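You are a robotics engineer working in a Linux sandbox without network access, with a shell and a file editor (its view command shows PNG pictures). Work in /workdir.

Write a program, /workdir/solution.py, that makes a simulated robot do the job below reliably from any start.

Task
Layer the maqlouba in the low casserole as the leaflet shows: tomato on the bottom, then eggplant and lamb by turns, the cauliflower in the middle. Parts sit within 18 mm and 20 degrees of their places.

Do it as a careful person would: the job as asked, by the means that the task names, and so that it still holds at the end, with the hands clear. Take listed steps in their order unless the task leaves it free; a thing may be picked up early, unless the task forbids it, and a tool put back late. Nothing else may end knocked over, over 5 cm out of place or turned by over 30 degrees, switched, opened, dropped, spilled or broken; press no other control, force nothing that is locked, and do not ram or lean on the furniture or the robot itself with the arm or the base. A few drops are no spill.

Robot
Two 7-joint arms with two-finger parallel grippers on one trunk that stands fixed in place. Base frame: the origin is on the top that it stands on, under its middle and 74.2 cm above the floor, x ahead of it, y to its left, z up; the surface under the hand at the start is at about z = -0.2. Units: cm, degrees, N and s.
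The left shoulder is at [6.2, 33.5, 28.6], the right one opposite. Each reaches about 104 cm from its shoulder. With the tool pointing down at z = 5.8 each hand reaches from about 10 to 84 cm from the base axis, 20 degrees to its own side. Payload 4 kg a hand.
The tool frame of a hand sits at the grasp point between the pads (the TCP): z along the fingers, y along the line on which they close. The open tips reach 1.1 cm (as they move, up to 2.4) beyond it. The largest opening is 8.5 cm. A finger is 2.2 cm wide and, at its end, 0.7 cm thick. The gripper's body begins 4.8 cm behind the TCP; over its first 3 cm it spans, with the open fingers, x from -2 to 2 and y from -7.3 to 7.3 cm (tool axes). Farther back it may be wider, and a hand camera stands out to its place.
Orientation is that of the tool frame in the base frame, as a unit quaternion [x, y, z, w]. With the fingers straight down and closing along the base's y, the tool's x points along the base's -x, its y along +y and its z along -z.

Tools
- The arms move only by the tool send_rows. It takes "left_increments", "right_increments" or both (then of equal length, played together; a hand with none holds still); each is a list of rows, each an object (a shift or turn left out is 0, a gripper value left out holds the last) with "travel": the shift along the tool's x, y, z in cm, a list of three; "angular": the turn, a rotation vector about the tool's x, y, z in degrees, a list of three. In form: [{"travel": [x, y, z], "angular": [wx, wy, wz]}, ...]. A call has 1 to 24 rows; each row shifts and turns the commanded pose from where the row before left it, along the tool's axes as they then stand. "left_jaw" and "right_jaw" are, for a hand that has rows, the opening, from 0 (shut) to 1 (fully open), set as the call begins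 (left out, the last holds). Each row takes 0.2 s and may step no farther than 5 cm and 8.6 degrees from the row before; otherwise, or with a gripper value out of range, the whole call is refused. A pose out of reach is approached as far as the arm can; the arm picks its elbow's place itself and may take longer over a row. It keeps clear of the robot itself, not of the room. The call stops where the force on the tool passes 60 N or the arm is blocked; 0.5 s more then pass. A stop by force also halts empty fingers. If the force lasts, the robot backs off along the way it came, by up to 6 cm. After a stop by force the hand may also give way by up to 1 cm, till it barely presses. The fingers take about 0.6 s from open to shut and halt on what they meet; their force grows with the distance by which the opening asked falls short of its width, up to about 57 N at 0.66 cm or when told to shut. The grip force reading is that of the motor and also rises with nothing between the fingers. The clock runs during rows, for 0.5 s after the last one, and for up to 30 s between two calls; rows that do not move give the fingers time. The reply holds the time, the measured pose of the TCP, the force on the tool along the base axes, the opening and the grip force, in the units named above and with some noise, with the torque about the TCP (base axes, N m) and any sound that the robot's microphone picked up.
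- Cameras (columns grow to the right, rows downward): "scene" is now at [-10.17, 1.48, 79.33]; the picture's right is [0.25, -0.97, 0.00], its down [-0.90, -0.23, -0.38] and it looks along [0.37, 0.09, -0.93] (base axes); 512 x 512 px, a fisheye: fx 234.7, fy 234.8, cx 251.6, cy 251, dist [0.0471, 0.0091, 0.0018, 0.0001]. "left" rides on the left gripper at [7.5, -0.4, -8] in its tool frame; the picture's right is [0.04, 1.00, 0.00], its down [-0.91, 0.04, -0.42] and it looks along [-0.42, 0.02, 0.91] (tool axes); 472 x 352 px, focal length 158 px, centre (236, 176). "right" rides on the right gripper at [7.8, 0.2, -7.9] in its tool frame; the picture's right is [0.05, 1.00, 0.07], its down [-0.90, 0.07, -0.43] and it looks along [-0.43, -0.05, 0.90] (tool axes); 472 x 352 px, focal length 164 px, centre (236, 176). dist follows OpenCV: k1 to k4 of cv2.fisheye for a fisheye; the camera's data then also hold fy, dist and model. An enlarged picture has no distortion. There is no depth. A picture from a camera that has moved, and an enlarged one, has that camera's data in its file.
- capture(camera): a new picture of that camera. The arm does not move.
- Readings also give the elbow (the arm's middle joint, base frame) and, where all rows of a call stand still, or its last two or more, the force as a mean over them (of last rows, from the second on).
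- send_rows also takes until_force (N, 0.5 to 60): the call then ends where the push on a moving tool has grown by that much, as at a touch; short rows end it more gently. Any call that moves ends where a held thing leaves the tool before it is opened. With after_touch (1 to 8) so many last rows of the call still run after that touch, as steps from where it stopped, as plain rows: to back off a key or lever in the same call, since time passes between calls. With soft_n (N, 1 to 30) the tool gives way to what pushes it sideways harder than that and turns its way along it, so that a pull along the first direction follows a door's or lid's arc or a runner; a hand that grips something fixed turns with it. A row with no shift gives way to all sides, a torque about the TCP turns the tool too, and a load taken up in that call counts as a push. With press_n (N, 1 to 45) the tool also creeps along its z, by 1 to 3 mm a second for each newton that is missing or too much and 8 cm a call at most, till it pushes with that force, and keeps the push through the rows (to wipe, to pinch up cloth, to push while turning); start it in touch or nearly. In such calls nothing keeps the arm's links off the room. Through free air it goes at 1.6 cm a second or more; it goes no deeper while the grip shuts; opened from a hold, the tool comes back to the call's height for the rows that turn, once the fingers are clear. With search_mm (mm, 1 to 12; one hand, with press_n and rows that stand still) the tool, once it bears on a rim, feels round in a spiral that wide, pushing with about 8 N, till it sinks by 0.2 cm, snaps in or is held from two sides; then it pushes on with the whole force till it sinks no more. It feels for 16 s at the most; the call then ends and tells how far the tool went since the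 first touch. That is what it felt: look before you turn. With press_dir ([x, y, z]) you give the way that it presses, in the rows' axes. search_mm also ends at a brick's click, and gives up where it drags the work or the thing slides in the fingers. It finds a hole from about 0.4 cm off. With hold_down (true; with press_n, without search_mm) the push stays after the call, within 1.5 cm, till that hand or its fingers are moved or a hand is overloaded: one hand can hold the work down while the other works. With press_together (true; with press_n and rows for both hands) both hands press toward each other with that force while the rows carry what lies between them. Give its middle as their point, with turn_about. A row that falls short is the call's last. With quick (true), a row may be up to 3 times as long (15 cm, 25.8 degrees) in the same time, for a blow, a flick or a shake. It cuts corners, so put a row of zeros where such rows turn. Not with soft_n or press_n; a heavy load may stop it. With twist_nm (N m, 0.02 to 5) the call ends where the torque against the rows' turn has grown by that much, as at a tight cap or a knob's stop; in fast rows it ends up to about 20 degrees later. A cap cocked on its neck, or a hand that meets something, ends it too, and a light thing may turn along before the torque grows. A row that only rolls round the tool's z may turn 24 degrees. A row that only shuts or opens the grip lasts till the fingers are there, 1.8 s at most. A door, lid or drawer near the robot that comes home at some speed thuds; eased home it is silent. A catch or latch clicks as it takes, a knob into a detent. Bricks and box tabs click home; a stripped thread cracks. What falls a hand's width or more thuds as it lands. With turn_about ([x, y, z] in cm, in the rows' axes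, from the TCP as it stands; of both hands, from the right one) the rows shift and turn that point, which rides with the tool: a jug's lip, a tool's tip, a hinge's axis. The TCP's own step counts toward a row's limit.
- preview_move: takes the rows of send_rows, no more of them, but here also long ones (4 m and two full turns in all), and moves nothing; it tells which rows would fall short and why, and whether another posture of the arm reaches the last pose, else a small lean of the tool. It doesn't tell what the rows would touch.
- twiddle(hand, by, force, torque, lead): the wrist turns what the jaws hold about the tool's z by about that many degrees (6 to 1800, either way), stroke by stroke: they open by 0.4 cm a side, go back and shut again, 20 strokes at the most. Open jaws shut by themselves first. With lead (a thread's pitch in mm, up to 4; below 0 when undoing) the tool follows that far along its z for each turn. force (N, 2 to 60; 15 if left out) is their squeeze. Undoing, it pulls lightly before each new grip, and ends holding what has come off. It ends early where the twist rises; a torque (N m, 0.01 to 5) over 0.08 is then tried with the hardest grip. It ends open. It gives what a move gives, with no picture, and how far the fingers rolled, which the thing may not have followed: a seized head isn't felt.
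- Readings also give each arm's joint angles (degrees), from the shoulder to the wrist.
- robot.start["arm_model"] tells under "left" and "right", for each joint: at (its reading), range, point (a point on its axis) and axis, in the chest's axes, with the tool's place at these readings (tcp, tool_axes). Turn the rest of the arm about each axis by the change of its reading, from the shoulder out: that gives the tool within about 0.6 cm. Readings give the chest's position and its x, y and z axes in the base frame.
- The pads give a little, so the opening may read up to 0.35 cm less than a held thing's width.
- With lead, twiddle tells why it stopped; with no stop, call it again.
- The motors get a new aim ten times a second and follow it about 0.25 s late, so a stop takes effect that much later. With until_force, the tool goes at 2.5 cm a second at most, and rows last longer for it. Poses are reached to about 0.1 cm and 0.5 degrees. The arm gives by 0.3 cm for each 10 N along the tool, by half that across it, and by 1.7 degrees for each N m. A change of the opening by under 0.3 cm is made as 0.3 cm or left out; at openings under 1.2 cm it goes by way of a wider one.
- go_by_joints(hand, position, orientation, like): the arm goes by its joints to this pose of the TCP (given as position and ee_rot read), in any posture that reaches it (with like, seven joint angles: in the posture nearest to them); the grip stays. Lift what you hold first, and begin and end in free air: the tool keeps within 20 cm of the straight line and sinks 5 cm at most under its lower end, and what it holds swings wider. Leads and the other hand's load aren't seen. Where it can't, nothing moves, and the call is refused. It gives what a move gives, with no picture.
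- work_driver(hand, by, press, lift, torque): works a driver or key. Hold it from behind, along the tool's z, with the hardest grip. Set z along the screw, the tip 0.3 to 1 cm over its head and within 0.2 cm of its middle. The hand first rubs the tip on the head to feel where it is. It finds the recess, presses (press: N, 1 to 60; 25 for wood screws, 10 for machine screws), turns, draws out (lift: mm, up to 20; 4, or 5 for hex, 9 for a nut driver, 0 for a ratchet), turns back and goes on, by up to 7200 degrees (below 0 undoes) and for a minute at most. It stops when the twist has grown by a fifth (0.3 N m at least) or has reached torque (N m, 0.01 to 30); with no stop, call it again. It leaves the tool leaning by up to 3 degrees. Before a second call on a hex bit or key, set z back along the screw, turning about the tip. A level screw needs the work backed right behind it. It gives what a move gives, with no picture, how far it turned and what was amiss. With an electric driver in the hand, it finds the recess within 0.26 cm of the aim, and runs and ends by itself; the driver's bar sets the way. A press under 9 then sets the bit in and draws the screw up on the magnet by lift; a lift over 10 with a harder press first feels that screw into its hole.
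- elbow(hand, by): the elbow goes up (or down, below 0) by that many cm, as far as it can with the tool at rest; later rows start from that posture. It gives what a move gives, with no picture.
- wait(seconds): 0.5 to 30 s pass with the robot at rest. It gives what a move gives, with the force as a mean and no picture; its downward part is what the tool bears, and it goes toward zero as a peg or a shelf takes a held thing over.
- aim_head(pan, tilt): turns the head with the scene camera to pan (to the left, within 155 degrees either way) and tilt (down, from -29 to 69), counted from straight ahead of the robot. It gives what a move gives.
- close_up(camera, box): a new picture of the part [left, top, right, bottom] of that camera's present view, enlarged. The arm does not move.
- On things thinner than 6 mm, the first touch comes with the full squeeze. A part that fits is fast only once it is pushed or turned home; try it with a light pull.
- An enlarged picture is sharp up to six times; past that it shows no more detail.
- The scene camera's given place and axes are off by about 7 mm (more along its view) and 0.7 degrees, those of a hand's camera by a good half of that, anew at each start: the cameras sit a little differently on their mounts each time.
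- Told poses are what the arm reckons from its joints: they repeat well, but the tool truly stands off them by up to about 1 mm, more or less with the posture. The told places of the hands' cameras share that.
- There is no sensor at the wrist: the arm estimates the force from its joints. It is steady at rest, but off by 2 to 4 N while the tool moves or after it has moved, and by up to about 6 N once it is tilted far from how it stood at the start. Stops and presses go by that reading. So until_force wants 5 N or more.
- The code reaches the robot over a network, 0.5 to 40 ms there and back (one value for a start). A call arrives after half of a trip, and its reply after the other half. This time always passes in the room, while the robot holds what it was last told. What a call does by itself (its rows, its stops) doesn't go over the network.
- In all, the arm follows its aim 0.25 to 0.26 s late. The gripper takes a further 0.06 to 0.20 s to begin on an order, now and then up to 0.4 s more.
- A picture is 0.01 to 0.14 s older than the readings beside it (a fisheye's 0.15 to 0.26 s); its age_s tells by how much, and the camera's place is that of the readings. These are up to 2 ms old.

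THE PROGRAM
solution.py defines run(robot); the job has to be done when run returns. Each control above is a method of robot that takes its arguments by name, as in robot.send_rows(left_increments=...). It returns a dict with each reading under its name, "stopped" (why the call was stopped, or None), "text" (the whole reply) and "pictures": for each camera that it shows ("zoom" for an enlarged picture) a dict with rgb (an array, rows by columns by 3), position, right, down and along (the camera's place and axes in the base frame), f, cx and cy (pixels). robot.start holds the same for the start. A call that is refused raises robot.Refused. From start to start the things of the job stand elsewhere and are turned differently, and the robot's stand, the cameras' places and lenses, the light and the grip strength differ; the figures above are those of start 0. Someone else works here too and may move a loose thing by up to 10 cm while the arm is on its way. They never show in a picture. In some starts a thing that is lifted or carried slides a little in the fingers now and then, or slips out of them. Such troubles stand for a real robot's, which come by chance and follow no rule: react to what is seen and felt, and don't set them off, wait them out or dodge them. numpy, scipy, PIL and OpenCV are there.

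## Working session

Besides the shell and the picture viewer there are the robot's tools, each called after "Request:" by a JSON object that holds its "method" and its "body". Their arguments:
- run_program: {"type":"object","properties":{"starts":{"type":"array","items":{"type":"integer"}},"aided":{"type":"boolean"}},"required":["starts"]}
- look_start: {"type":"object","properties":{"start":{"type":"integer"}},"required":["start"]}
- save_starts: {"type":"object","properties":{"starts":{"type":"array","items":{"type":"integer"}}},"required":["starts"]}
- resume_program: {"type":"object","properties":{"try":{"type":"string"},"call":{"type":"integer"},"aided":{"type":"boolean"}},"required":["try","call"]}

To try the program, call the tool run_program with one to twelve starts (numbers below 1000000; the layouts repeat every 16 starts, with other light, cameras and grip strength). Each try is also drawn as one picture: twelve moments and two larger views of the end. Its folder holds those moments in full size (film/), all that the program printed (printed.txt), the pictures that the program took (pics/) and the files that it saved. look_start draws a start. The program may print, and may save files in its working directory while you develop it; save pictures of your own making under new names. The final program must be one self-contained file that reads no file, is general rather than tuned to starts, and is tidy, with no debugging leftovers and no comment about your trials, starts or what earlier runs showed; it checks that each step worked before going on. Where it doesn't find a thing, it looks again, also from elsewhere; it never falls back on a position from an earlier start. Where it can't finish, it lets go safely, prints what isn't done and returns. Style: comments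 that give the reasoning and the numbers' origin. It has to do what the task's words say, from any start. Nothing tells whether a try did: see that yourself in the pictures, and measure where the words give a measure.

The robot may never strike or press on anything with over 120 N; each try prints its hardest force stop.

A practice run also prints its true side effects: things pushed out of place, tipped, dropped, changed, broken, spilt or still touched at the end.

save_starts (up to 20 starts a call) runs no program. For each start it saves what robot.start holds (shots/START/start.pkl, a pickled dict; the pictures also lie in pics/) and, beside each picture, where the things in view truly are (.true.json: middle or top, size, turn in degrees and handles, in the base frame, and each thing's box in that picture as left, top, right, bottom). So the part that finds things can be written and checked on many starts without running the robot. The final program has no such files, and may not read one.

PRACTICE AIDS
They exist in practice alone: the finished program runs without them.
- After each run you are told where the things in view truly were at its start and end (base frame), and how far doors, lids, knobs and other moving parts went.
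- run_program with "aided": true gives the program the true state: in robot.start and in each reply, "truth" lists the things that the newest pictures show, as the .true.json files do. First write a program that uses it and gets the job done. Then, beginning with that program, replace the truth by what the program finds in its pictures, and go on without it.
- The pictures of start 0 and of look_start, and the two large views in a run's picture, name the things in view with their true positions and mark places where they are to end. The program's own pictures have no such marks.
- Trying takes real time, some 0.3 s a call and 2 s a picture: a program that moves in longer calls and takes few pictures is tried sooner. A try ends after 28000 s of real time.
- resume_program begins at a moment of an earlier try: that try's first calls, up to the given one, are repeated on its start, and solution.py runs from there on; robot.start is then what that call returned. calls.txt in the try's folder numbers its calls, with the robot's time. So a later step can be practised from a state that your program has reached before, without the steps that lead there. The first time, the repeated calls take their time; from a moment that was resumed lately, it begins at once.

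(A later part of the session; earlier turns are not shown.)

```bash
cd /workdir && cat build.sh && ./build.sh final && wc -l solution.py && awk 'length>100' solution.py | wc -l && python -m pyflakes solution.py; sed -n 1,420p solution.py
```

```text
#!/bin/bash
cd /workdir; cat src/[a-g]_*.py > solution.py; [ "$1" = final ] || cat dev/trace.py >> solution.py; python3 -c "import ast;ast.parse(open('solution.py').read())"; wc -l solution.py
2012 solution.py
2012 solution.py
0
"""Layer the maqlouba in the low casserole, in the order and pattern of the leaflet.

The head camera finds the casserole, the leaflet and the food. Each hand camera is then
calibrated on the casserole's rim. Piece by piece, a hand looks from two sides, fits the piece's
shape, picks the grasp with most room, grips softly, checks how the piece sits in the fingers
and where the casserole stands, lays the piece down and looks whether it lies in its place.

Lengths are in cm, angles in degrees and forces in N, in the base frame unless stated otherwise.
"""
from contextlib import suppress
from dataclasses import dataclass, field, replace
from functools import lru_cache
from itertools import combinations, product
from operator import itemgetter

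import cv2
import numpy as np
from scipy import ndimage
from scipy.optimize import least_squares
from scipy.spatial.transform import Rotation

# --------------------------------------------------------------------------------------------
# The things. Casserole and food share one scale, which is measured on the rim; these are their
# sizes at scale 1.
# --------------------------------------------------------------------------------------------
RIM_RADIUS = 12.75
RIM_WIDTH = 0.58
POT_HEIGHT = 8.43
POT_DEPTH = 8.05
HANDLE_REACH = 15.9        # from the casserole's axis
HANDLE_HALF_WIDTH = 4.2
SIZES = {'tomato': (5.51, 5.51, 1.23), 'eggplant': (5.93, 5.93, 1.54),
         'lamb': (4.88, 3.90, 3.19), 'cauliflower': (4.32, 4.32, 3.33)}
# A slice's side as (height, radius), in shares of its thickness and its diameter.
SLICE_PROFILES = {'tomato': ((-0.5, 0.485), (0, 0.5), (0.4, 0.495)),
                  'eggplant': ((-0.5, 0.47), (0, 0.495), (0.5, 0.482))}
# The floret is a ball, cut flat below; its widest part lies a little under its middle.
FLORET_PROFILE = ((-0.5, 0.366), (-0.35, 0.442), (-0.15, 0.495), (0.05, 0.483), (0.25, 0.402),
                  (0.48, 0.15))
# A lamb chunk is the hull of balls at these points, fitted to its outlines from all sides. Its
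# lumps tell which face it lies on.
LAMB_BALL_RADIUS = 0.64
LAMB_BALLS = ((-1.78, -0.62, -0.75), (-1.32, -1.08, -1.07), (-1.56, -1.03, 0.66),
              (-1.70, 0.95, -1.06), (-1.76, 0.71, -1.02), (-1.54, 1.26, 0.53), (-1.17, 1.15, 0.98),
              (1.57, -0.97, -0.20), (1.19, -1.15, -1.02), (1.32, -1.17, 0.67), (0.78, -1.15, 0.83),
              (1.80, 0.94, -0.43), (1.29, 1.28, -1.01), (1.30, 1.07, 0.97))
# The turns that put it on each of its six faces, the right one first.
LAMB_RESTS = ((0, 0, 0), (-80, 0, 0), (90, 0, 0), (180, 0, 0), (0, 90, 0), (0, -90, 0))
BOARD_THICKNESS = 1.25
LEAFLET_WIDTH, LEAFLET_LENGTH = 42.0, 29.7      # an A3 sheet
LEAFLET_LEAN, LEAFLET_DEPTH = 27.0, 19.3        # it leans back on a stand of this depth

# The leaflet's steps 2 to 6: the kind, its distance from the middle as a share of the rim's
# radius, and its bearings from the far handle, as measured in the drawing "from above".
STEPS = (('tomato', 0.0, (0,)),
         ('tomato', 0.546, (30, 90, 150, 210, 270, 330)),
         ('eggplant', 0.513, (0, 120, 240)),
         ('lamb', 0.476, (60, 180, 300)),
         ('cauliflower', 0.0, (0,)))

UP = np.array([0.0, 0.0, 1.0])
CLOSING = np.array([0.0, 1.0, 0.0])             # the line of the jaws, in the tool frame
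FINGERS_DOWN = np.diag([1.0, -1.0, -1.0])       # tool axes with the camera toward +x


class Setback(Exception):
    """A step didn't work; the job can go on after another look."""


class NoPath(Setback):
    """A pose can't be reached from here; the arm hasn't moved."""


# --------------------------------------------------------------------------------------------
# Geometry
# --------------------------------------------------------------------------------------------
def norm(v):
    return np.linalg.norm(v, axis=-1)


def unit(v):
    return v / (norm(v)[..., None] + 1e-12)


def dot(a, b):
    return np.sum(a * b, axis=-1)


def wrap(angle, period=360.0):
    return (angle + period / 2) % period - period / 2


def heading(angle):
    """Level unit vectors with the given bearings."""
    angle = np.radians(angle)
    return np.stack([np.cos(angle), np.sin(angle), np.zeros_like(angle)], axis=-1)


def bearing(v):
    return np.degrees(np.arctan2(v[..., 1], v[..., 0]))


def angle_between(a, b):
    return np.degrees(np.arctan2(norm(np.cross(a, b)), dot(a, b)))


def angle_about(axis, a, b):
    """The signed angle from a to b, both at right angles to the axis."""
    return np.degrees(np.arctan2(dot(axis, np.cross(a, b)), dot(a, b)))


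def turn(vector):
    """Rotation matrices from rotation vectors."""
    vector = np.array(vector, float)
    matrices = Rotation.from_rotvec(vector.reshape(-1, 3), degrees=True).as_matrix()
    return matrices.reshape(vector.shape + (3,))


def turn_vector(matrix):
    return Rotation.from_matrix(matrix).as_rotvec(degrees=True)


def turn_about(axis, angle):
    return turn(np.asarray(angle, float)[..., None] * axis)


def swing(a, b):
    """The shortest rotation vector that takes direction a to direction b."""
    return unit(np.cross(a, b)) * angle_between(a, b)[..., None]


def grid(*ranges):
    """Every combination of the given values, as one flat array for each range."""
    return [values.ravel() for values in np.meshgrid(*ranges, indexing='ij')]


def around(span, step):
    return np.arange(-round(span / step), round(span / step) + 1) * step


def tilts(span, step):
    """Rotations about level axes."""
    return turn(np.column_stack(grid(around(span, step), around(span, step), 0)))


def circle(centre, radius, count=36):
    return (np.asarray(centre)[..., None, :]
            + np.asarray(radius)[..., None, None] * heading(np.linspace(0, 360, count + 1)))


def polyline(corners, count):
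    return np.concatenate([np.linspace(a, b, count, endpoint=False)
                           for a, b in zip(corners, corners[1:])] + [corners[-1:]])


def crossing(starts, directions):
    """The point nearest to some lines."""
    across = np.array([np.eye(3) - np.outer(each, each) for each in unit(directions)])
    return np.linalg.solve(across.sum(axis=0), np.einsum('nij,nj->i', across, starts))


def level_distance(a, b):
    return norm((a - b)[..., :2])


def at_height(point, height):
    return point * [1, 1, 0] + np.asarray(height)[..., None] * UP


@dataclass
class View:
    """A picture with its camera; the columns of `axes` are right, down and along."""
    rgb: np.ndarray
    position: np.ndarray
    axes: np.ndarray
    focal: float
    centre: np.ndarray
    fisheye: np.ndarray = None

    @classmethod
    def of(cls, picture):
        axes = np.column_stack([picture[name] for name in ('right', 'down', 'along')])
        return cls(np.asarray(picture['rgb']), np.array(picture['position'], float), axes,
                   picture['f'], np.array([picture['cx'], picture['cy']]) - 0.5,
                   picture['dist'] if picture.get('model') == 'fisheye' else None)

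    def corrected(self, error):
        """The same view with the camera shifted (error[:3]) and turned (error[3:]) in its axes."""
        return replace(self, position=self.position + self.axes @ error[:3],
                       axes=self.axes @ turn(error[3:]))

    def project(self, points):
        local = (points - self.position) @ self.axes
        if self.fisheye is None:
            return self.centre + self.focal * local[..., :2] / np.maximum(local[..., 2:], 0.1)
        angle = np.arctan2(norm(local[..., :2]), local[..., 2])
        angle = angle * np.polyval([*self.fisheye[::-1], 1.0], angle ** 2)
        return self.centre + self.focal * unit(local[..., :2]) * angle[..., None]

    def on_level(self, pixels, height):
        """Where the rays through pixels of an undistorted picture meet a level plane."""
        rays = (pixels - self.centre) / self.focal @ self.axes[:, :2].T + self.axes[:, 2]
        return self.position + rays * (height - self.position[2]) / rays[..., 2:]

    def shows(self, points):
        pixels = self.project(points)
        return np.all((pixels >= 1) & (pixels <= np.array(self.rgb.shape[1::-1]) - 2), axis=-1)

    def sample(self, image, points):
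        """The image's values where a two-dimensional array of points appears."""
        return cv2.remap(image, self.project(points).astype(np.float32), None, cv2.INTER_LINEAR,
                         borderMode=cv2.BORDER_REPLICATE)

    def box_round(self, points):
        size = np.array(self.rgb.shape[1::-1])
        pixels = self.project(points)
        low = np.clip(pixels.min(axis=0), 0, size - 40)
        high = np.clip(pixels.max(axis=0), low + 40, size)
        return [int(value) for value in (*low, *high)]


# --------------------------------------------------------------------------------------------
# The arms
# --------------------------------------------------------------------------------------------
FULL_OPENING = 8.5
PAD_HALF_WIDTH = 1.1
TOUCH_FORCE = 6.0       # just over the 2 to 4 N by which the force estimate errs in motion
IDLE_FORCE = 0.4        # empty jaws at rest read up to 0.3 N


def tip_reach(opening):
    """How far the fingertips stand beyond the TCP: they swing on 5.7 cm links, from 1.1 cm when
    open to 2.4 cm when shut."""
    return np.sqrt(5.7 ** 2 - (opening / 2 - 0.6) ** 2) - 3.28


class Arm:
    """One arm with its gripper and camera. A pose is a position and a matrix of tool axes."""

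    def __init__(self, robot, side):
        self.robot, self.side = robot, side
        start = robot.start
        model = start['arm_model'][side]
        joints = np.array(model['point']) + start['chest position']
        self.shoulder = np.array([*joints[0, :2], joints[1, 2]])
        self.upper_arm = norm(joints[3] - joints[1])
        self.forearm = norm(joints[5] - joints[3])
        self.hand = norm(np.array(model['tcp']) - model['point'][5])
        # The arms are mirror images: joints 1, 3, 5 and 7 count in opposite senses.
        self.sense = np.sign(model['axis'][0][2])
        self.readings = start
        self.position, self.axes = self.measured_pose()     # the commanded pose
        # The camera in the tool frame, and the error of that mounting once it is known.
        view = View.of(start['pictures'][side])
        self.mount = replace(view, position=(view.position - self.position) @ self.axes,
                             axes=self.axes.T @ view.axes)
        self.camera_error = np.zeros(6)
        self.held = None        # the piece between the fingers, in the tool frame
        self.held_width = 0.0

    def read(self, name):
        return np.array(self.readings[f'{self.side}_{name}'], float)

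    @property
    def opening(self):
        return float(self.read('gripper_width'))

    @property
    def grip_force(self):
        return float(self.read('finger_force'))

    def measured_pose(self):
        return self.read('position'), Rotation.from_quat(self.read('ee_rot')).as_matrix()

    def posture(self, position, axes):
        """Wrist, elbow and the angles of joints 5 to 7 with the elbow straight above the line
        from shoulder to wrist, which is near what the arm picks itself."""
        along = axes[..., 2]
        wrist = position - self.hand * along
        span = norm(wrist - self.shoulder)[..., None]
        toward = (wrist - self.shoulder) / span
        hinge = unit(np.cross(UP, toward))
        ahead = (self.upper_arm ** 2 + span ** 2 - self.forearm ** 2) / (2 * span)
        rise = np.sqrt(np.maximum(self.upper_arm ** 2 - ahead ** 2, 0))
        elbow = self.shoulder + ahead * toward + rise * np.cross(toward, hinge)
        forearm = unit(wrist - elbow)
        wrist_hinge = unit(np.cross(forearm, along))
        return (wrist, elbow, angle_about(forearm, hinge, wrist_hinge),
                angle_between(forearm, along), angle_about(along, -axes[..., 1], wrist_hinge))

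    def extremes(self, position, axes):
        """The hand's outermost points: the TCP, the camera and the wrist."""
        return position + np.array([0 * UP, self.mount.position, -self.hand * UP]) @ axes.T

    def to_polar(self, position, axes, roll_near=None):
        """A pose as the wrist's distance and bearing from the shoulder's axis, the TCP's height,
        and the tool's lean (two numbers) and roll as seen along that bearing. Straight lines in
        these numbers go round the arm's own foot and keep joint 7 away from its stop."""
        offset = position - self.hand * axes[:, 2] - self.shoulder
        local = turn_about(UP, -bearing(offset)) @ axes
        lean = swing(-UP, local[:, 2])
        if roll_near is None:
            roll_near = self.posture(position, axes)[4]
        roll = roll_near + wrap(bearing(turn(-lean) @ local[:, 0]) - roll_near)
        return np.array([norm(offset[:2]), bearing(offset), position[2], *lean[:2], roll])

    def from_polar(self, polar):
        distance, direction, height, lean_x, lean_y, roll = np.moveaxis(polar, -1, 0)
        lean = turn(np.stack([lean_x, lean_y, np.zeros_like(roll)], axis=-1))
        axes = turn_about(UP, direction) @ lean @ turn_about(UP, roll) @ FINGERS_DOWN
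        position = (self.shoulder + distance[..., None] * heading(direction)
                    + self.hand * axes[..., 2])
        position[..., 2] = height
        return position, axes

    def polar(self):
        return self.to_polar(self.position, self.axes, self.sense * self.read('joint angles')[6])

    def rows(self, poses):
        position, axes = self.position, self.axes
        rows = []
        for next_position, next_axes in poses:
            rows.append({'travel': ((next_position - position) @ axes).tolist(),
                         'angular': turn_vector(axes.T @ next_axes).tolist()})
            position, axes = next_position, next_axes
        return rows

    def follow(self, poses, opening=None, **options):
        """Go through the poses, one a row; return why the arm stopped early, or None."""
        if opening is not None:
            options[f'{self.side}_jaw'] = float(np.clip(opening / FULL_OPENING, 0, 1))
        for first in range(0, len(poses), 24):
            part = poses[first:first + 24]
            self.readings = self.robot.send_rows(
                **{f'{self.side}_increments': self.rows(part)}, **options)
            position, axes = self.measured_pose()
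            stopped = self.readings['stopped']
            if not stopped and norm(position - part[-1][0]) > 1.0:
                stopped = 'the arm fell short'
            self.position, self.axes = (position, axes) if stopped else part[-1]
            if stopped:
                return stopped
        return None

    def line(self, position, axes=None, step=2.0):
        """Poses along a straight line from the commanded pose, at most `step` and 6 degrees
        apart."""
        shift = position - self.position
        twist = np.zeros(3) if axes is None else turn_vector(self.axes.T @ axes)
        count = int(max(norm(shift) / step, norm(twist) / 6.0)) + 1
        return [(self.position + share * shift, self.axes @ turn(share * twist))
                for share in np.arange(1, count + 1) / count]

    def curve(self, corners, step=3.0):
        """Poses through corners in polar form, at most `step` and 7 degrees apart. The first and
        last rows are short, so that a held piece isn't jerked and pictures after it are sharp."""
        dense = np.concatenate([np.linspace(a, b, 60) for a, b in zip(corners, corners[1:])])
        position, axes = self.from_polar(dense)
        twist = norm(turn_vector(np.swapaxes(axes[:-1], 1, 2) @ axes[1:]))
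        rows = np.cumsum([0, *np.maximum(norm(np.diff(position, axis=0)) / step, twist / 7.0)])
        lengths = np.array([0.3, 0.6, *[1.0] * max(int(rows[-1]), 0), 0.6, 0.3, 0.1, 0.0])
        marks = np.cumsum(lengths) / lengths.sum() * rows[-1]
        polar = np.column_stack([np.interp(marks, rows, column) for column in dense.T])
        return list(zip(*self.from_polar(polar)))

    def go(self, poses, opening=None, **options):
        """Go through the poses. If something is in the way, go back by a few of them."""
        way = [(self.position, self.axes), *poses]
        stopped = self.follow(poses, opening, **options)
        if stopped and 'left the tool' not in stopped:
            here = self.extremes(self.position, self.axes)
            nearest = np.argmin([norm(self.extremes(*pose) - here).sum() for pose in way])
            self.follow(self.line(*way[max(nearest - 2, 0)]), until_force=2 * TOUCH_FORCE)
        if stopped:
            raise Setback(stopped)

    def go_to(self, position):
        if norm(position - self.position) > 0.01:
            self.go(self.line(position))

    def feel_way_to(self, position):
        """Go slowly until something is touched; return how far is left to go. Rows of 0.2 cm
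        let the force overshoot by only a few newtons. The force estimate can fake a touch, so
        only one that comes again at the same spot counts."""
        left = np.inf
        while self.follow(self.line(position, step=0.2), until_force=TOUCH_FORCE):
            before, left = left, norm(position - self.position)
            if left < 0.3 or left > before - 0.5:
                return left
        return 0.0

    def set_jaws(self, opening):
        self.follow([(self.position, self.axes)], opening)

    def squeeze(self, opening):
        """Close the jaws to an opening and return their force at rest. They make no move under
        0.3 cm, so they take a run-up."""
        self.set_jaws(opening + 0.6)
        self.set_jaws(opening)
        for _ in range(4):
            width, force = self.opening, self.grip_force
            self.readings = self.robot.wait(seconds=0.5)
            if abs(self.opening - width) < 0.06 and abs(self.grip_force - force) < 1.5:
                break
        return (force + self.grip_force) / 2

    def grip(self, width, give, force):
        """Close on a piece just until the jaws press with a force; return whether they feel it.
        Jaws that are held up a millimetre short may drive on with full force, which crushes food;
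        so the steps are well under the piece's give, and shortest after the first touch."""
        self.set_jaws(width)        # this centres it
        opening = width - 0.6 * give
        while (felt := self.squeeze(opening)) < force and opening > width - 1.1:
            opening -= give * (0.25 if felt > IDLE_FORCE else 0.4)
        return felt > IDLE_FORCE

    def feels_piece(self):
        """Whether the jaws press on something; a faint force is read several times."""
        forces = [self.grip_force]
        while len(forces) < 6 and np.mean(forces) < 2 * IDLE_FORCE:
python3.13: No module named pyflakes
```

```bash
cd /workdir && sed -n 420,900p solution.py
```

```text
        while len(forces) < 6 and np.mean(forces) < 2 * IDLE_FORCE:
            self.readings = self.robot.wait(seconds=0.5)
            forces.append(self.grip_force)
        return np.mean(forces) > 0.7 * IDLE_FORCE

    def raise_elbow(self):
        """The elbow drifts sideways over many moves; poses are planned with it on top."""
        if norm(self.read('elbow') - self.posture(self.position, self.axes)[1]) > 8:
            self.readings = self.robot.elbow(hand=self.side, by=20)

    def unwind(self):
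        """Turn joint 3 to its middle and joint 1 against it. This leaves the hand where it is if
        the upper arm stands upright."""
        angles = self.read('joint angles')
        angles[[0, 2]] -= angles[2]
        self.readings = self.robot.go_by_joints(
            hand=self.side, position=self.position.tolist(), like=angles.tolist(),
            orientation=Rotation.from_matrix(self.axes).as_quat().tolist())
        self.position, self.axes = self.measured_pose()

    def told_view(self, points=None):
        """A picture, enlarged on the points if any are given, with the camera as it is told."""
        if points is None:
            return View.of(self.robot.capture(camera=self.side)['pictures'][self.side])
        box = self.mount.box_round((points - self.position) @ self.axes)
        return View.of(self.robot.close_up(camera=self.side, box=box)['pictures']['zoom'])

    def view(self, points=None):
        return self.told_view(points).corrected(self.camera_error)


# --------------------------------------------------------------------------------------------
# What is known of the table, and how much room a pose has on it
# --------------------------------------------------------------------------------------------
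BLOCKED = 100.0         # costs from here on mean that a pose can't be used
PLATE_RADIUS = 7.7      # a plate juts this far from the head's mast, 8 cm over the table


@dataclass(eq=False)
class Piece:
    """A piece of food. Its axes run along its length, its width and its thickness."""
    kind: str
    scale: float
    centre: np.ndarray
    axes: np.ndarray = field(default_factory=lambda: np.eye(3))
    measured: bool = False      # whether its pose comes from close views
    score: float = 1.0          # how well its outline was seen
    tone: np.ndarray = None     # its brightness and colour
    fallen: bool = False        # whether it came to lie here by slipping from the fingers
    ledge: np.ndarray = None    # the way from its middle to a board's edge, if one is near

    @property
    def size(self):
        return self.scale * np.array(SIZES[self.kind])

    @property
    def tilt(self):
        return angle_between(self.axes[:, 2], UP)

    def reach(self, directions):
        """How far it reaches from its middle along directions."""
        return self.scale * np.max(directions @ self.axes @ surface(self.kind).T, axis=-1)

    def moved(self, shift, axes):
        return replace(self, centre=shift + axes @ self.centre, axes=axes @ self.axes)

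    def distance(self, points):
        local = np.abs((points - self.centre) @ self.axes)
        half = self.size / 2
        if self.kind != 'lamb':
            sideways = norm(local[..., :2]) - half[0]
        elif self.measured:
            sideways = np.max(local[..., :2] - half[:2], axis=-1)
        else:
            sideways = norm(local[..., :2]) - 1.1 * half[0]     # its turn isn't known
        # Heights are known better than outlines, so room above counts fourfold.
        over = local[..., 2] - half[2]
        return prism_distance(sideways, np.maximum(over, 4 * over))


@dataclass
class Pot:
    rim: np.ndarray         # the middle of the rim
    scale: float
    far_handle: float       # its bearing

    @property
    def table(self):
        return self.rim[2] - POT_HEIGHT * self.scale

    @property
    def floor(self):
        return self.rim - POT_DEPTH * self.scale * UP

    def holds(self, point):
        return level_distance(point, self.rim) < RIM_RADIUS * self.scale

    def places(self):
        """The pieces as they are to lie, each with the number of its step."""
        places = []
        for step, (kind, share, bearings) in enumerate(STEPS):
            height = SIZES[kind][2] / 2 + (kind != 'tomato') * SIZES['tomato'][2]
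            for outward in self.far_handle + np.array(bearings, float):
                offset = self.scale * (share * RIM_RADIUS * heading(outward) + height * UP)
                places.append((step, Piece(kind, self.scale, self.floor + offset,
                                           turn_about(UP, outward - 90), measured=True)))
        return places

    def distance(self, points, solid=True):
        local = np.abs((points - self.rim) @ turn_about(UP, self.far_handle)) / self.scale
        over = (points[..., 2] - self.rim[2]) / self.scale
        outside = norm(local[..., :2]) - RIM_RADIUS
        wall = outside if solid else np.maximum(outside, -outside - RIM_WIDTH)
        handle = np.maximum(local[..., 0] - HANDLE_REACH, local[..., 1] - HANDLE_HALF_WIDTH)
        # The handles lie within 2.5 cm under the rim.
        handle = prism_distance(np.maximum(handle, -outside), np.maximum(over, -over - 2.5))
        return self.scale * np.minimum(prism_distance(wall, over), handle)


@dataclass
class Leaflet:
    foot: np.ndarray        # the middle of its lower edge
    backward: float         # the bearing in which it leans

    def local(self, points):
        """Coordinates backward, to the left and upward from the foot."""
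        return (points - self.foot) @ turn_about(UP, self.backward)

    def on_sheet(self, right, up):
        lean = np.radians(LEAFLET_LEAN)
        local = np.stack([up * np.sin(lean), -right, up * np.cos(lean)], axis=-1)
        return self.foot + local @ turn_about(UP, self.backward).T

    def distance(self, points):
        back, left, up = np.moveaxis(self.local(points), -1, 0)
        lean = np.radians(LEAFLET_LEAN)
        wedge = np.maximum.reduce([up * np.sin(lean) - back * np.cos(lean), back - LEAFLET_DEPTH,
                                   up - LEAFLET_LENGTH * np.cos(lean)])
        return prism_distance(wedge, np.abs(left) - LEAFLET_WIDTH / 2)


def prism_distance(a, b):
    """The signed distance from a solid, given those along two directions at right angles."""
    return np.hypot(np.maximum(a, 0), np.maximum(b, 0)) + np.minimum(np.maximum(a, b), 0)


def tightness(value, least, ample):
    """A cost that is 0 for an ample value, 1 for the least acceptable one, and blocks beyond."""
    shortfall = np.maximum((ample - value) / (ample - least), 0)
    return shortfall ** 2 * np.where(shortfall > 1, 2 * BLOCKED, 1)


def under_open_sky(points):
    """The nearest points from which a piece can be lifted past the mast's plate."""
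    outward = at_height(points, 0)
    return points + unit(outward) * np.maximum(PLATE_RADIUS + 4.5 - norm(outward), 0)[..., None]


def cheapest(position, axes, cost, count):
    return [(position[i], axes[i]) for i in np.argsort(cost)[:count] if cost[i] < BLOCKED]


def hand_balls(arm, opening):
    """The hand as balls (x, y, z, radius) in the tool frame, measured on pictures of it."""
    half, tip = opening / 2, tip_reach(opening)
    pad = [(x, half + y, tip - back, 0) for x in (-1.1, 0, 1.1) for y in (0, 0.7)
           for back in (0, 1.2, 2.5)]
    backing = [(x, half + 1.3, tip - back, 0) for x in (-0.7, 0.7) for back in (0.6, 1.6, 2.8)]
    knuckle = [(x, half + 0.9, tip - 4.5, 0.8) for x in (-0.7, 0.7)]
    link = [ball for x in (-0.4, 0.4)
            for ball in np.linspace((x, half + 2.4, tip - 5.0, 0.7), (x, 6.1, -8.2, 0.7), 5)]
    body = [(0, 2, -6.8, 2), (0, 2, -8.6, 2.2), (2.7, 2.7, -10, 0), (-5.3, 1.6, -8.4, 0),
            (-5.3, 1.6, -12, 0), (6.3, 3, -15, 1.7)]
    side = np.array([*pad, *backing, *knuckle, *link, *body])
    wrist = [(0, 0, -z, 4.2) for z in (13, 17, 21, 25)] + [(0, 0, -arm.hand, 5.5)]
    camera = [(*(arm.mount.position - 1.7 * arm.mount.axes[:, 2]), 2.1)]
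    return np.vstack([side, side * [1, -1, 1, 1], wrist, camera])


def segment_distance(points, a, b):
    share = np.clip(dot(points - a, b - a) / dot(b - a, b - a), 0, 1)
    return norm(points - a - share[..., None] * (b - a))


def plain_paths(start, goal):
    """The corners of paths between poses in polar form: the direct one, then some that keep
    higher or nearer to the arm's foot."""
    yield [start, goal]
    for distance, height in product((np.inf, 35, 26, 19), (0, 16, 22, 33)):
        bends = np.array([start, goal])
        bends[:, 0] = np.minimum(bends[:, 0], distance)
        bends[:, 2] = max(height, start[2], goal[2])
        yield [start, *bends, goal]


def winding_paths(start, goal):
    """Paths through two poses that are scattered round and above the direct way."""
    scatter = np.random.default_rng(0).normal(size=(150, 2, 6)) * (10, 15, 8, 12, 12, 25)
    scatter[..., 2] = np.abs(scatter[..., 2])
    for offsets in scatter:
        yield [start, *(np.linspace(start, goal, 4)[1:3] + offsets), goal]


class World:
    """The things on the table as last seen, and the choice of poses and paths among them."""

    def __init__(self, arms, pot, leaflet):
        self.arms, self.pot, self.leaflet = arms, pot, leaflet
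        self.outside = []       # pieces outside the casserole, sure and unsure ones
        self.inside = []        # pieces in the casserole, in their places or not
        self.clearings = []     # flat, free spots from which pieces were taken
        self.failed = []        # (arm, position, axes) of poses at which something went wrong
        # Walls aren't looked for. The leaflet stands square to the table, and the stretch to its
        # left and right in which things have been seen is taken as free.
        self.free = [0.0, 0.0]
        for arm in arms:
            self.note_free(arm.shoulder, 8.0)
        self.visited = [arm.shoulder for arm in arms]       # points at which hands have been

    def note_free(self, point, radius=0.0):
        left = self.leaflet.local(point)[1]
        self.free = [min(self.free[0], left - radius), max(self.free[1], left + radius)]

    def note_visit(self, arm):
        self.visited += list(arm.extremes(arm.position, arm.axes))

    def known_part(self, arm, poses):
        """How many of a path's first poses go no farther to the side than hands have been."""
        been = self.leaflet.local(np.array(self.visited))[:, 1]
        for count, pose in enumerate(poses):
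            left = self.leaflet.local(arm.extremes(*pose))[:, 1]
            if left.min() < been.min() - 0.5 or left.max() > been.max() + 0.5:
                return count
        return len(poses)

    def depth_in_free(self, points):
        back, left, _ = np.moveaxis(self.leaflet.local(points), -1, 0)
        return np.minimum.reduce([left - self.free[0], self.free[1] - left,
                                  LEAFLET_DEPTH - 5 - back])

    def other(self, arm):
        return self.arms[1 - self.arms.index(arm)]

    def travel_height(self, arm):
        """The TCP's least height on the way: what hangs under it clears the rim by 2 cm."""
        return self.pot.rim[2] + (3.5 if arm.held is None else 5.5)

    def frame_distance(self, points):
        """From the robot's fixed parts: the mast, which leans back to the head, its foot and its
        plate, and the arms' columns."""
        from_mast, height = norm(points[..., :2]), points[..., 2]
        parts = [segment_distance(points, 10 * UP, np.array([-16, 0, 75])) - 2.5,
                 prism_distance(from_mast - 4.8, height - 10),
                 prism_distance(from_mast - PLATE_RADIUS, np.abs(height - 12) - 4)]
        parts += [segment_distance(points, at_height(arm.shoulder, 0), arm.shoulder)
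                  - np.interp(height, (15, 24), (4.8, 7)) for arm in self.arms]
        return np.minimum.reduce(parts)

    def sight_clearance(self, point, cameras):
        """How far the lines of sight to a point pass from the big things that could hide it."""
        lines = point + np.linspace(0.03, 0.8, 25)[:, None] * (cameras - point)[..., None, :]
        return np.minimum.reduce([self.frame_distance(lines), self.leaflet.distance(lines),
                                  self.pot.distance(lines, solid=False)]).min(axis=-1)

    @staticmethod
    def strain(arm, position, axes):
        """The cost of poses for the joints. The elbow's range lets the wrist be 24.3 to 73.5 cm
        from the shoulder; near a stop or with a straight wrist the elbow would swing out."""
        wrist, _, twist, bend, roll = arm.posture(position, axes)
        span = norm(wrist - arm.shoulder)
        return (tightness(span, 26.5, 31) + tightness(span, 72.5, 67)
                + tightness(level_distance(wrist, arm.shoulder), 14, 20)
                + 2 * tightness(np.abs(twist), 117, 60) + tightness(bend, 113, 100)
                + 0.5 * tightness(bend, 5, 15) + tightness(np.abs(roll), 160, 95))

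    def cost(self, arm, position, axes, opening, held=None, target=None, passing=False):
        """The cost of each of many poses. The fingers may carry `held` (given in the tool frame);
        `target` is no obstacle. A hand that is only passing stays out of the casserole and
        farther from things."""
        total = self.strain(arm, position, axes)
        usable = passing | (total < BLOCKED)
        position, axes = position[usable], axes[usable]
        balls = hand_balls(arm, opening)
        if held is not None:
            edge = heading(np.arange(0.0, 360, 45)) * (held.size - held.size[2]) / 2
            balls = np.vstack([balls, np.column_stack(
                [held.centre + edge @ held.axes.T, np.full(8, held.size[2] / 2)])])
        points = position[:, None] + balls[:, :3] @ np.swapaxes(axes, 1, 2)
        wrist, elbow = arm.posture(position, axes)[:2]
        forearm = np.stack([wrist + share * (elbow - wrist) for share in (0.25, 0.5)], axis=1)
        points = np.concatenate([points, forearm], axis=1)
        radii = np.append(balls[:, 3], [4.5, 4.5])
        # Only fingertips at work may go close to the leaflet, or lower than the boards' tops.
        at_work = np.append(balls[:, 2] > -2.0, [False, False]) & (not passing)
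        height = points[..., 2] - self.pot.table

        def gap(distances):
            return np.min(distances - radii, axis=1)

        other = self.other(arm)
        joints = [other.position, *other.posture(other.position, other.axes)[:2], other.shoulder]
        robot = [segment_distance(points, a, b) - radius
                 for a, b, radius in zip(joints, joints[1:], (10, 7, 7))]
        extra = 1.0 if passing else 0.0
        cost = (tightness(gap(self.pot.distance(points, passing)), 0.3 + extra, 1.3 + 2 * extra)
                + 2 * tightness(gap(self.leaflet.distance(points) + at_work), 1.2, 4.0)
                + tightness(gap(np.minimum.reduce([*robot, self.frame_distance(points)])), 1.5, 4.5)
                + tightness(gap(height + np.where(at_work, 1.0, -BOARD_THICKNESS)), 0.8, 1.1))
        for piece in self.outside + self.inside:
            near = norm(position - piece.centre) < 20
            if piece is not target and near.any() and (piece.measured or piece.score > SURE_SPOT):
                least, ample = (-0.15, 0.6) if piece.measured else (-0.5, 1.3)
                cost[near] += tightness(gap(piece.distance(points[near])),
                                        least + extra, ample + extra)
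        # A wall may stand a hand's width beyond the outermost piece, and a sill or shelf may
        # jut from it, so the wrist should rather not lean out.
        room = gap(self.depth_in_free(points) + np.interp(height, (12, 18), (5, 1)))
        total[usable] += cost + 10 * tightness(room, -8, 0)
        return total

    def distrust(self, arm, position, axes):
        """A cost for poses like those that failed, so that the next try is a different one."""
        cost = np.zeros(len(position))
        for failed_arm, failed_position, failed_axes in self.failed:
            if failed_arm is arm:
                alike = dot(axes[:, :, 1], failed_axes[:, 1])
                cost += ((level_distance(position, failed_position) < 3)
                         * (2 * alike ** 4 + 0.5 * np.maximum(alike, 0)))
        return cost

    def route(self, arm, position, axes):
        """The first roomy path to a pose, or else the cheapest that is passable."""
        opening = FULL_OPENING if arm.held is None else arm.opening
        for paths in (plain_paths, winding_paths):
            passable = []
            for poses in map(arm.curve, paths(arm.polar(), arm.to_polar(position, axes))):
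                costs = self.cost(arm, *map(np.array, zip(*poses)), opening, arm.held, passing=True)
                worse = costs.max() - max(costs[0], costs[-1])
                if worse < 0.2 and costs.max() < BLOCKED:
                    return poses
                if worse < BLOCKED / 2:
                    passable.append((costs.sum() + 0.05 * len(poses), poses))
            if passable:
                return min(passable, key=itemgetter(0))[1]
        raise NoPath('no path is free')

    def viewpoints(self, arm, point, height, unlike=()):
        """A few poses, best first, that put the camera about `height` over a point and a little
        beside it, far from the camera places `unlike`."""
        level = bearing(point - arm.shoulder)
        roll, lean, offset, side = grid(around(120, 30), (-45, -30, -15, 0, 15, 30),
                                        (6, 9, 13), np.arange(0, 360, 30))
        axes = (turn_about(heading(level + 90), lean) @ turn_about(UP, level + roll)
                @ FINGERS_DOWN)
        camera = point + height * UP + offset[:, None] * heading(level + side)
        position = camera - axes @ arm.mount.position
        # The fingertips come into the picture 35 degrees from the tool's z, and the picture ends
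        # 22 degrees on the other side; the point needs some 12 degrees of room round it.
        sight = np.einsum('ni,nij->nj', point - camera, axes)
        toward_fingers = np.degrees(np.arctan2(-sight[:, 0], sight[:, 2]))
        sideways = np.degrees(np.arctan2(np.abs(sight[:, 1]), sight[:, 2]))
        cost = (tightness(toward_fingers, 25, 16) + tightness(toward_fingers, -8, 6)
                + tightness(sideways, 38, 25))
        for earlier in unlike:
            cost += tightness(norm(camera - earlier), 0.35 * height, 0.75 * height)
        keep = cost < BLOCKED
        cost = (0.5 * cost + (lean / 60) ** 2 + (offset / 30) ** 2)[keep]
        position, axes = position[keep], axes[keep]
        cost += (self.cost(arm, position, axes, FULL_OPENING, passing=True)
                 + np.minimum(self.sight_clearance(point, camera[keep]) - 2.5, 0) ** 2 / 2
                 + np.abs(arm.posture(position, axes)[4] - arm.polar()[5]) / 300
                 + self.distrust(arm, position, axes))
        return cheapest(position, axes, cost, 6)

    def over_pot(self, arm, roll, rim):
        """A pose in whose tool frame the rim's middle lies at `rim`."""
        level = bearing(self.pot.rim - arm.shoulder)
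        lean = around(45, 5.0)
        axes = (turn_about(heading(level + 90), lean) @ turn_about(UP, level + roll)
                @ FINGERS_DOWN)
        position = self.pot.rim - axes @ rim
        cost = self.cost(arm, position, axes, FULL_OPENING, passing=True) + (lean / 40) ** 2
        if cost.min() >= BLOCKED:
            raise NoPath("the hand can't look down on the casserole")
        return position[np.argmin(cost)], axes[np.argmin(cost)]

    def resting_poses(self, arm, point):
        """Roomy poses, best first, that leave the casserole and a point to the other arm. That in
        which the arm is already comes before nearly equal ones."""
        distance, direction, roll = grid((19, 24, 30), around(90, 10), (-45, 0, 45))
        level = np.zeros_like(roll)
        position, axes = arm.from_polar(
            np.column_stack([distance, direction, level + 24, level, level, roll]))
        apart = np.minimum(*(segment_distance(*(at_height(each, 0) for each in
                                                (position, work, self.other(arm).shoulder)))
                             for work in (self.pot.rim, point)))
        cost = (self.cost(arm, position, axes, FULL_OPENING, passing=True)
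                + (np.minimum(apart - 38, 0) / 10) ** 2 + (np.abs(direction) + np.abs(roll)) / 500
                + self.distrust(arm, position, axes) + 0.5 * (norm(position - arm.position) > 1))
        return cheapest(position, axes, cost, 30)


# --------------------------------------------------------------------------------------------
# Seeing: things are found by laying their outlines on the edges in pictures
# --------------------------------------------------------------------------------------------
RIM_SEEN = 0.25     # the rim's support is about 0.6 in full view; other things reach 0.15


def tones(rgb):
    """Log brightness and the log ratios red/green and green/blue. Shade and exposure shift only
    the first; the added 12 keeps the grain of dark parts small."""
    red, green, blue = np.moveaxis(np.log(rgb.astype(np.float32) + 12), -1, 0)
    return np.stack([(red + green + blue) / 3, red - green, green - blue], axis=-1)


def edge_field(rgb, blur, faint=0.12):
    """Edges as complex numbers whose angle is twice that of the edge's normal. Their size is 1/2
    for a step in tone of `faint` and at most 1, so a whole faint outline beats part of a strong
    one, and grain averages out. Colour counts double, since shadows hardly change it."""
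    image = cv2.GaussianBlur(tones(rgb) * np.float32([1, 2, 2]), (0, 0), blur)
    down, right = np.gradient(image, axis=(0, 1))
    steps = ((right + 1j * down) * 2.5 * np.hypot(blur, 1)) ** 2
    peak = ndimage.maximum_filter(np.abs(steps).sum(axis=-1), 2 * int(blur + 1) + 1)
    return (steps.sum(axis=-1) / (peak + faint ** 2)).astype(np.complex64)


def fine_pattern(edges):
    """A view's details of 0.1 to 0.5 cm, such as seeds, at one contrast in glare and shade."""
    def blur(image, length):
        return cv2.GaussianBlur(image, (0, 0), length * edges.pixels_per_cm)

    brightness = tones(edges.view.rgb)[..., 0]
    details = blur(brightness, 0.06) - blur(brightness, 0.2)
    return details / np.sqrt(blur(details ** 2, 0.4) + 1e-5)


class Edges:
    """The edges in a view, smoothed by `blur` (in cm at the distance of `point`)."""

    def __init__(self, view, point, blur):
        self.view = view
        self.pixels_per_cm = view.focal / norm(point - view.position)
        self.field = edge_field(view.rgb, max(blur * self.pixels_per_cm, 0.7))
        self.field[[0, -1]] = self.field[:, [0, -1]] = 0

    def project(self, line):
        """The middles and normals of the stretches of a line, in the picture."""
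        pixels = self.view.project(line)
        return ((pixels[..., 1:, :] + pixels[..., :-1, :]) / 2,
                unit(np.diff(pixels, axis=-2))[..., ::-1] * [1, -1])

    def strength(self, pixels, normals, order=0):
        found = ndimage.map_coordinates(self.field, [pixels[..., 1], pixels[..., 0]], order=order)
        return (found * (normals[..., 0] - 1j * normals[..., 1]) ** 2).real

    def support(self, lines):
        """From about 0 to 1: how well each of many lines lies on edges."""
        return self.strength(*self.project(lines)).mean(axis=-1)

    def snap(self, line, reach):
        """For each stretch of a line: the best edge within `reach`, its normal and strength."""
        pixels, normals = self.project(line)
        shares = np.linspace(-1, 1, 41)
        across = pixels[:, None] + shares[:, None] * normals[:, None] * reach * self.pixels_per_cm
        strength = self.strength(across, normals[:, None], order=1)
        # Nearer edges are preferred; the mean over the peak places the edge between pixels.
        best = np.argmax(strength * (1 - 0.4 * shares ** 2), axis=1)
        peak = np.maximum(strength[np.arange(len(best)), best], 0)
        close = np.abs(shares - shares[best, None]) * reach * self.pixels_per_cm < 2
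        weights = close * (np.maximum(strength - 0.6 * peak[:, None], 0) + 1e-9)
        found = np.einsum('ij,ijk->ik', weights, across) / weights.sum(axis=1)[:, None]
        return found, normals, peak


def softened(misfit):
    """Squared, this grows only with the logarithm beyond 1, so that stray edges count little."""
    return np.sign(misfit) * np.sqrt(np.log1p(misfit ** 2))


def find_rim(view, pot, span, scale_span):
    """The casserole within `span` of a guess, at the guess's height, and how well it matches.
```

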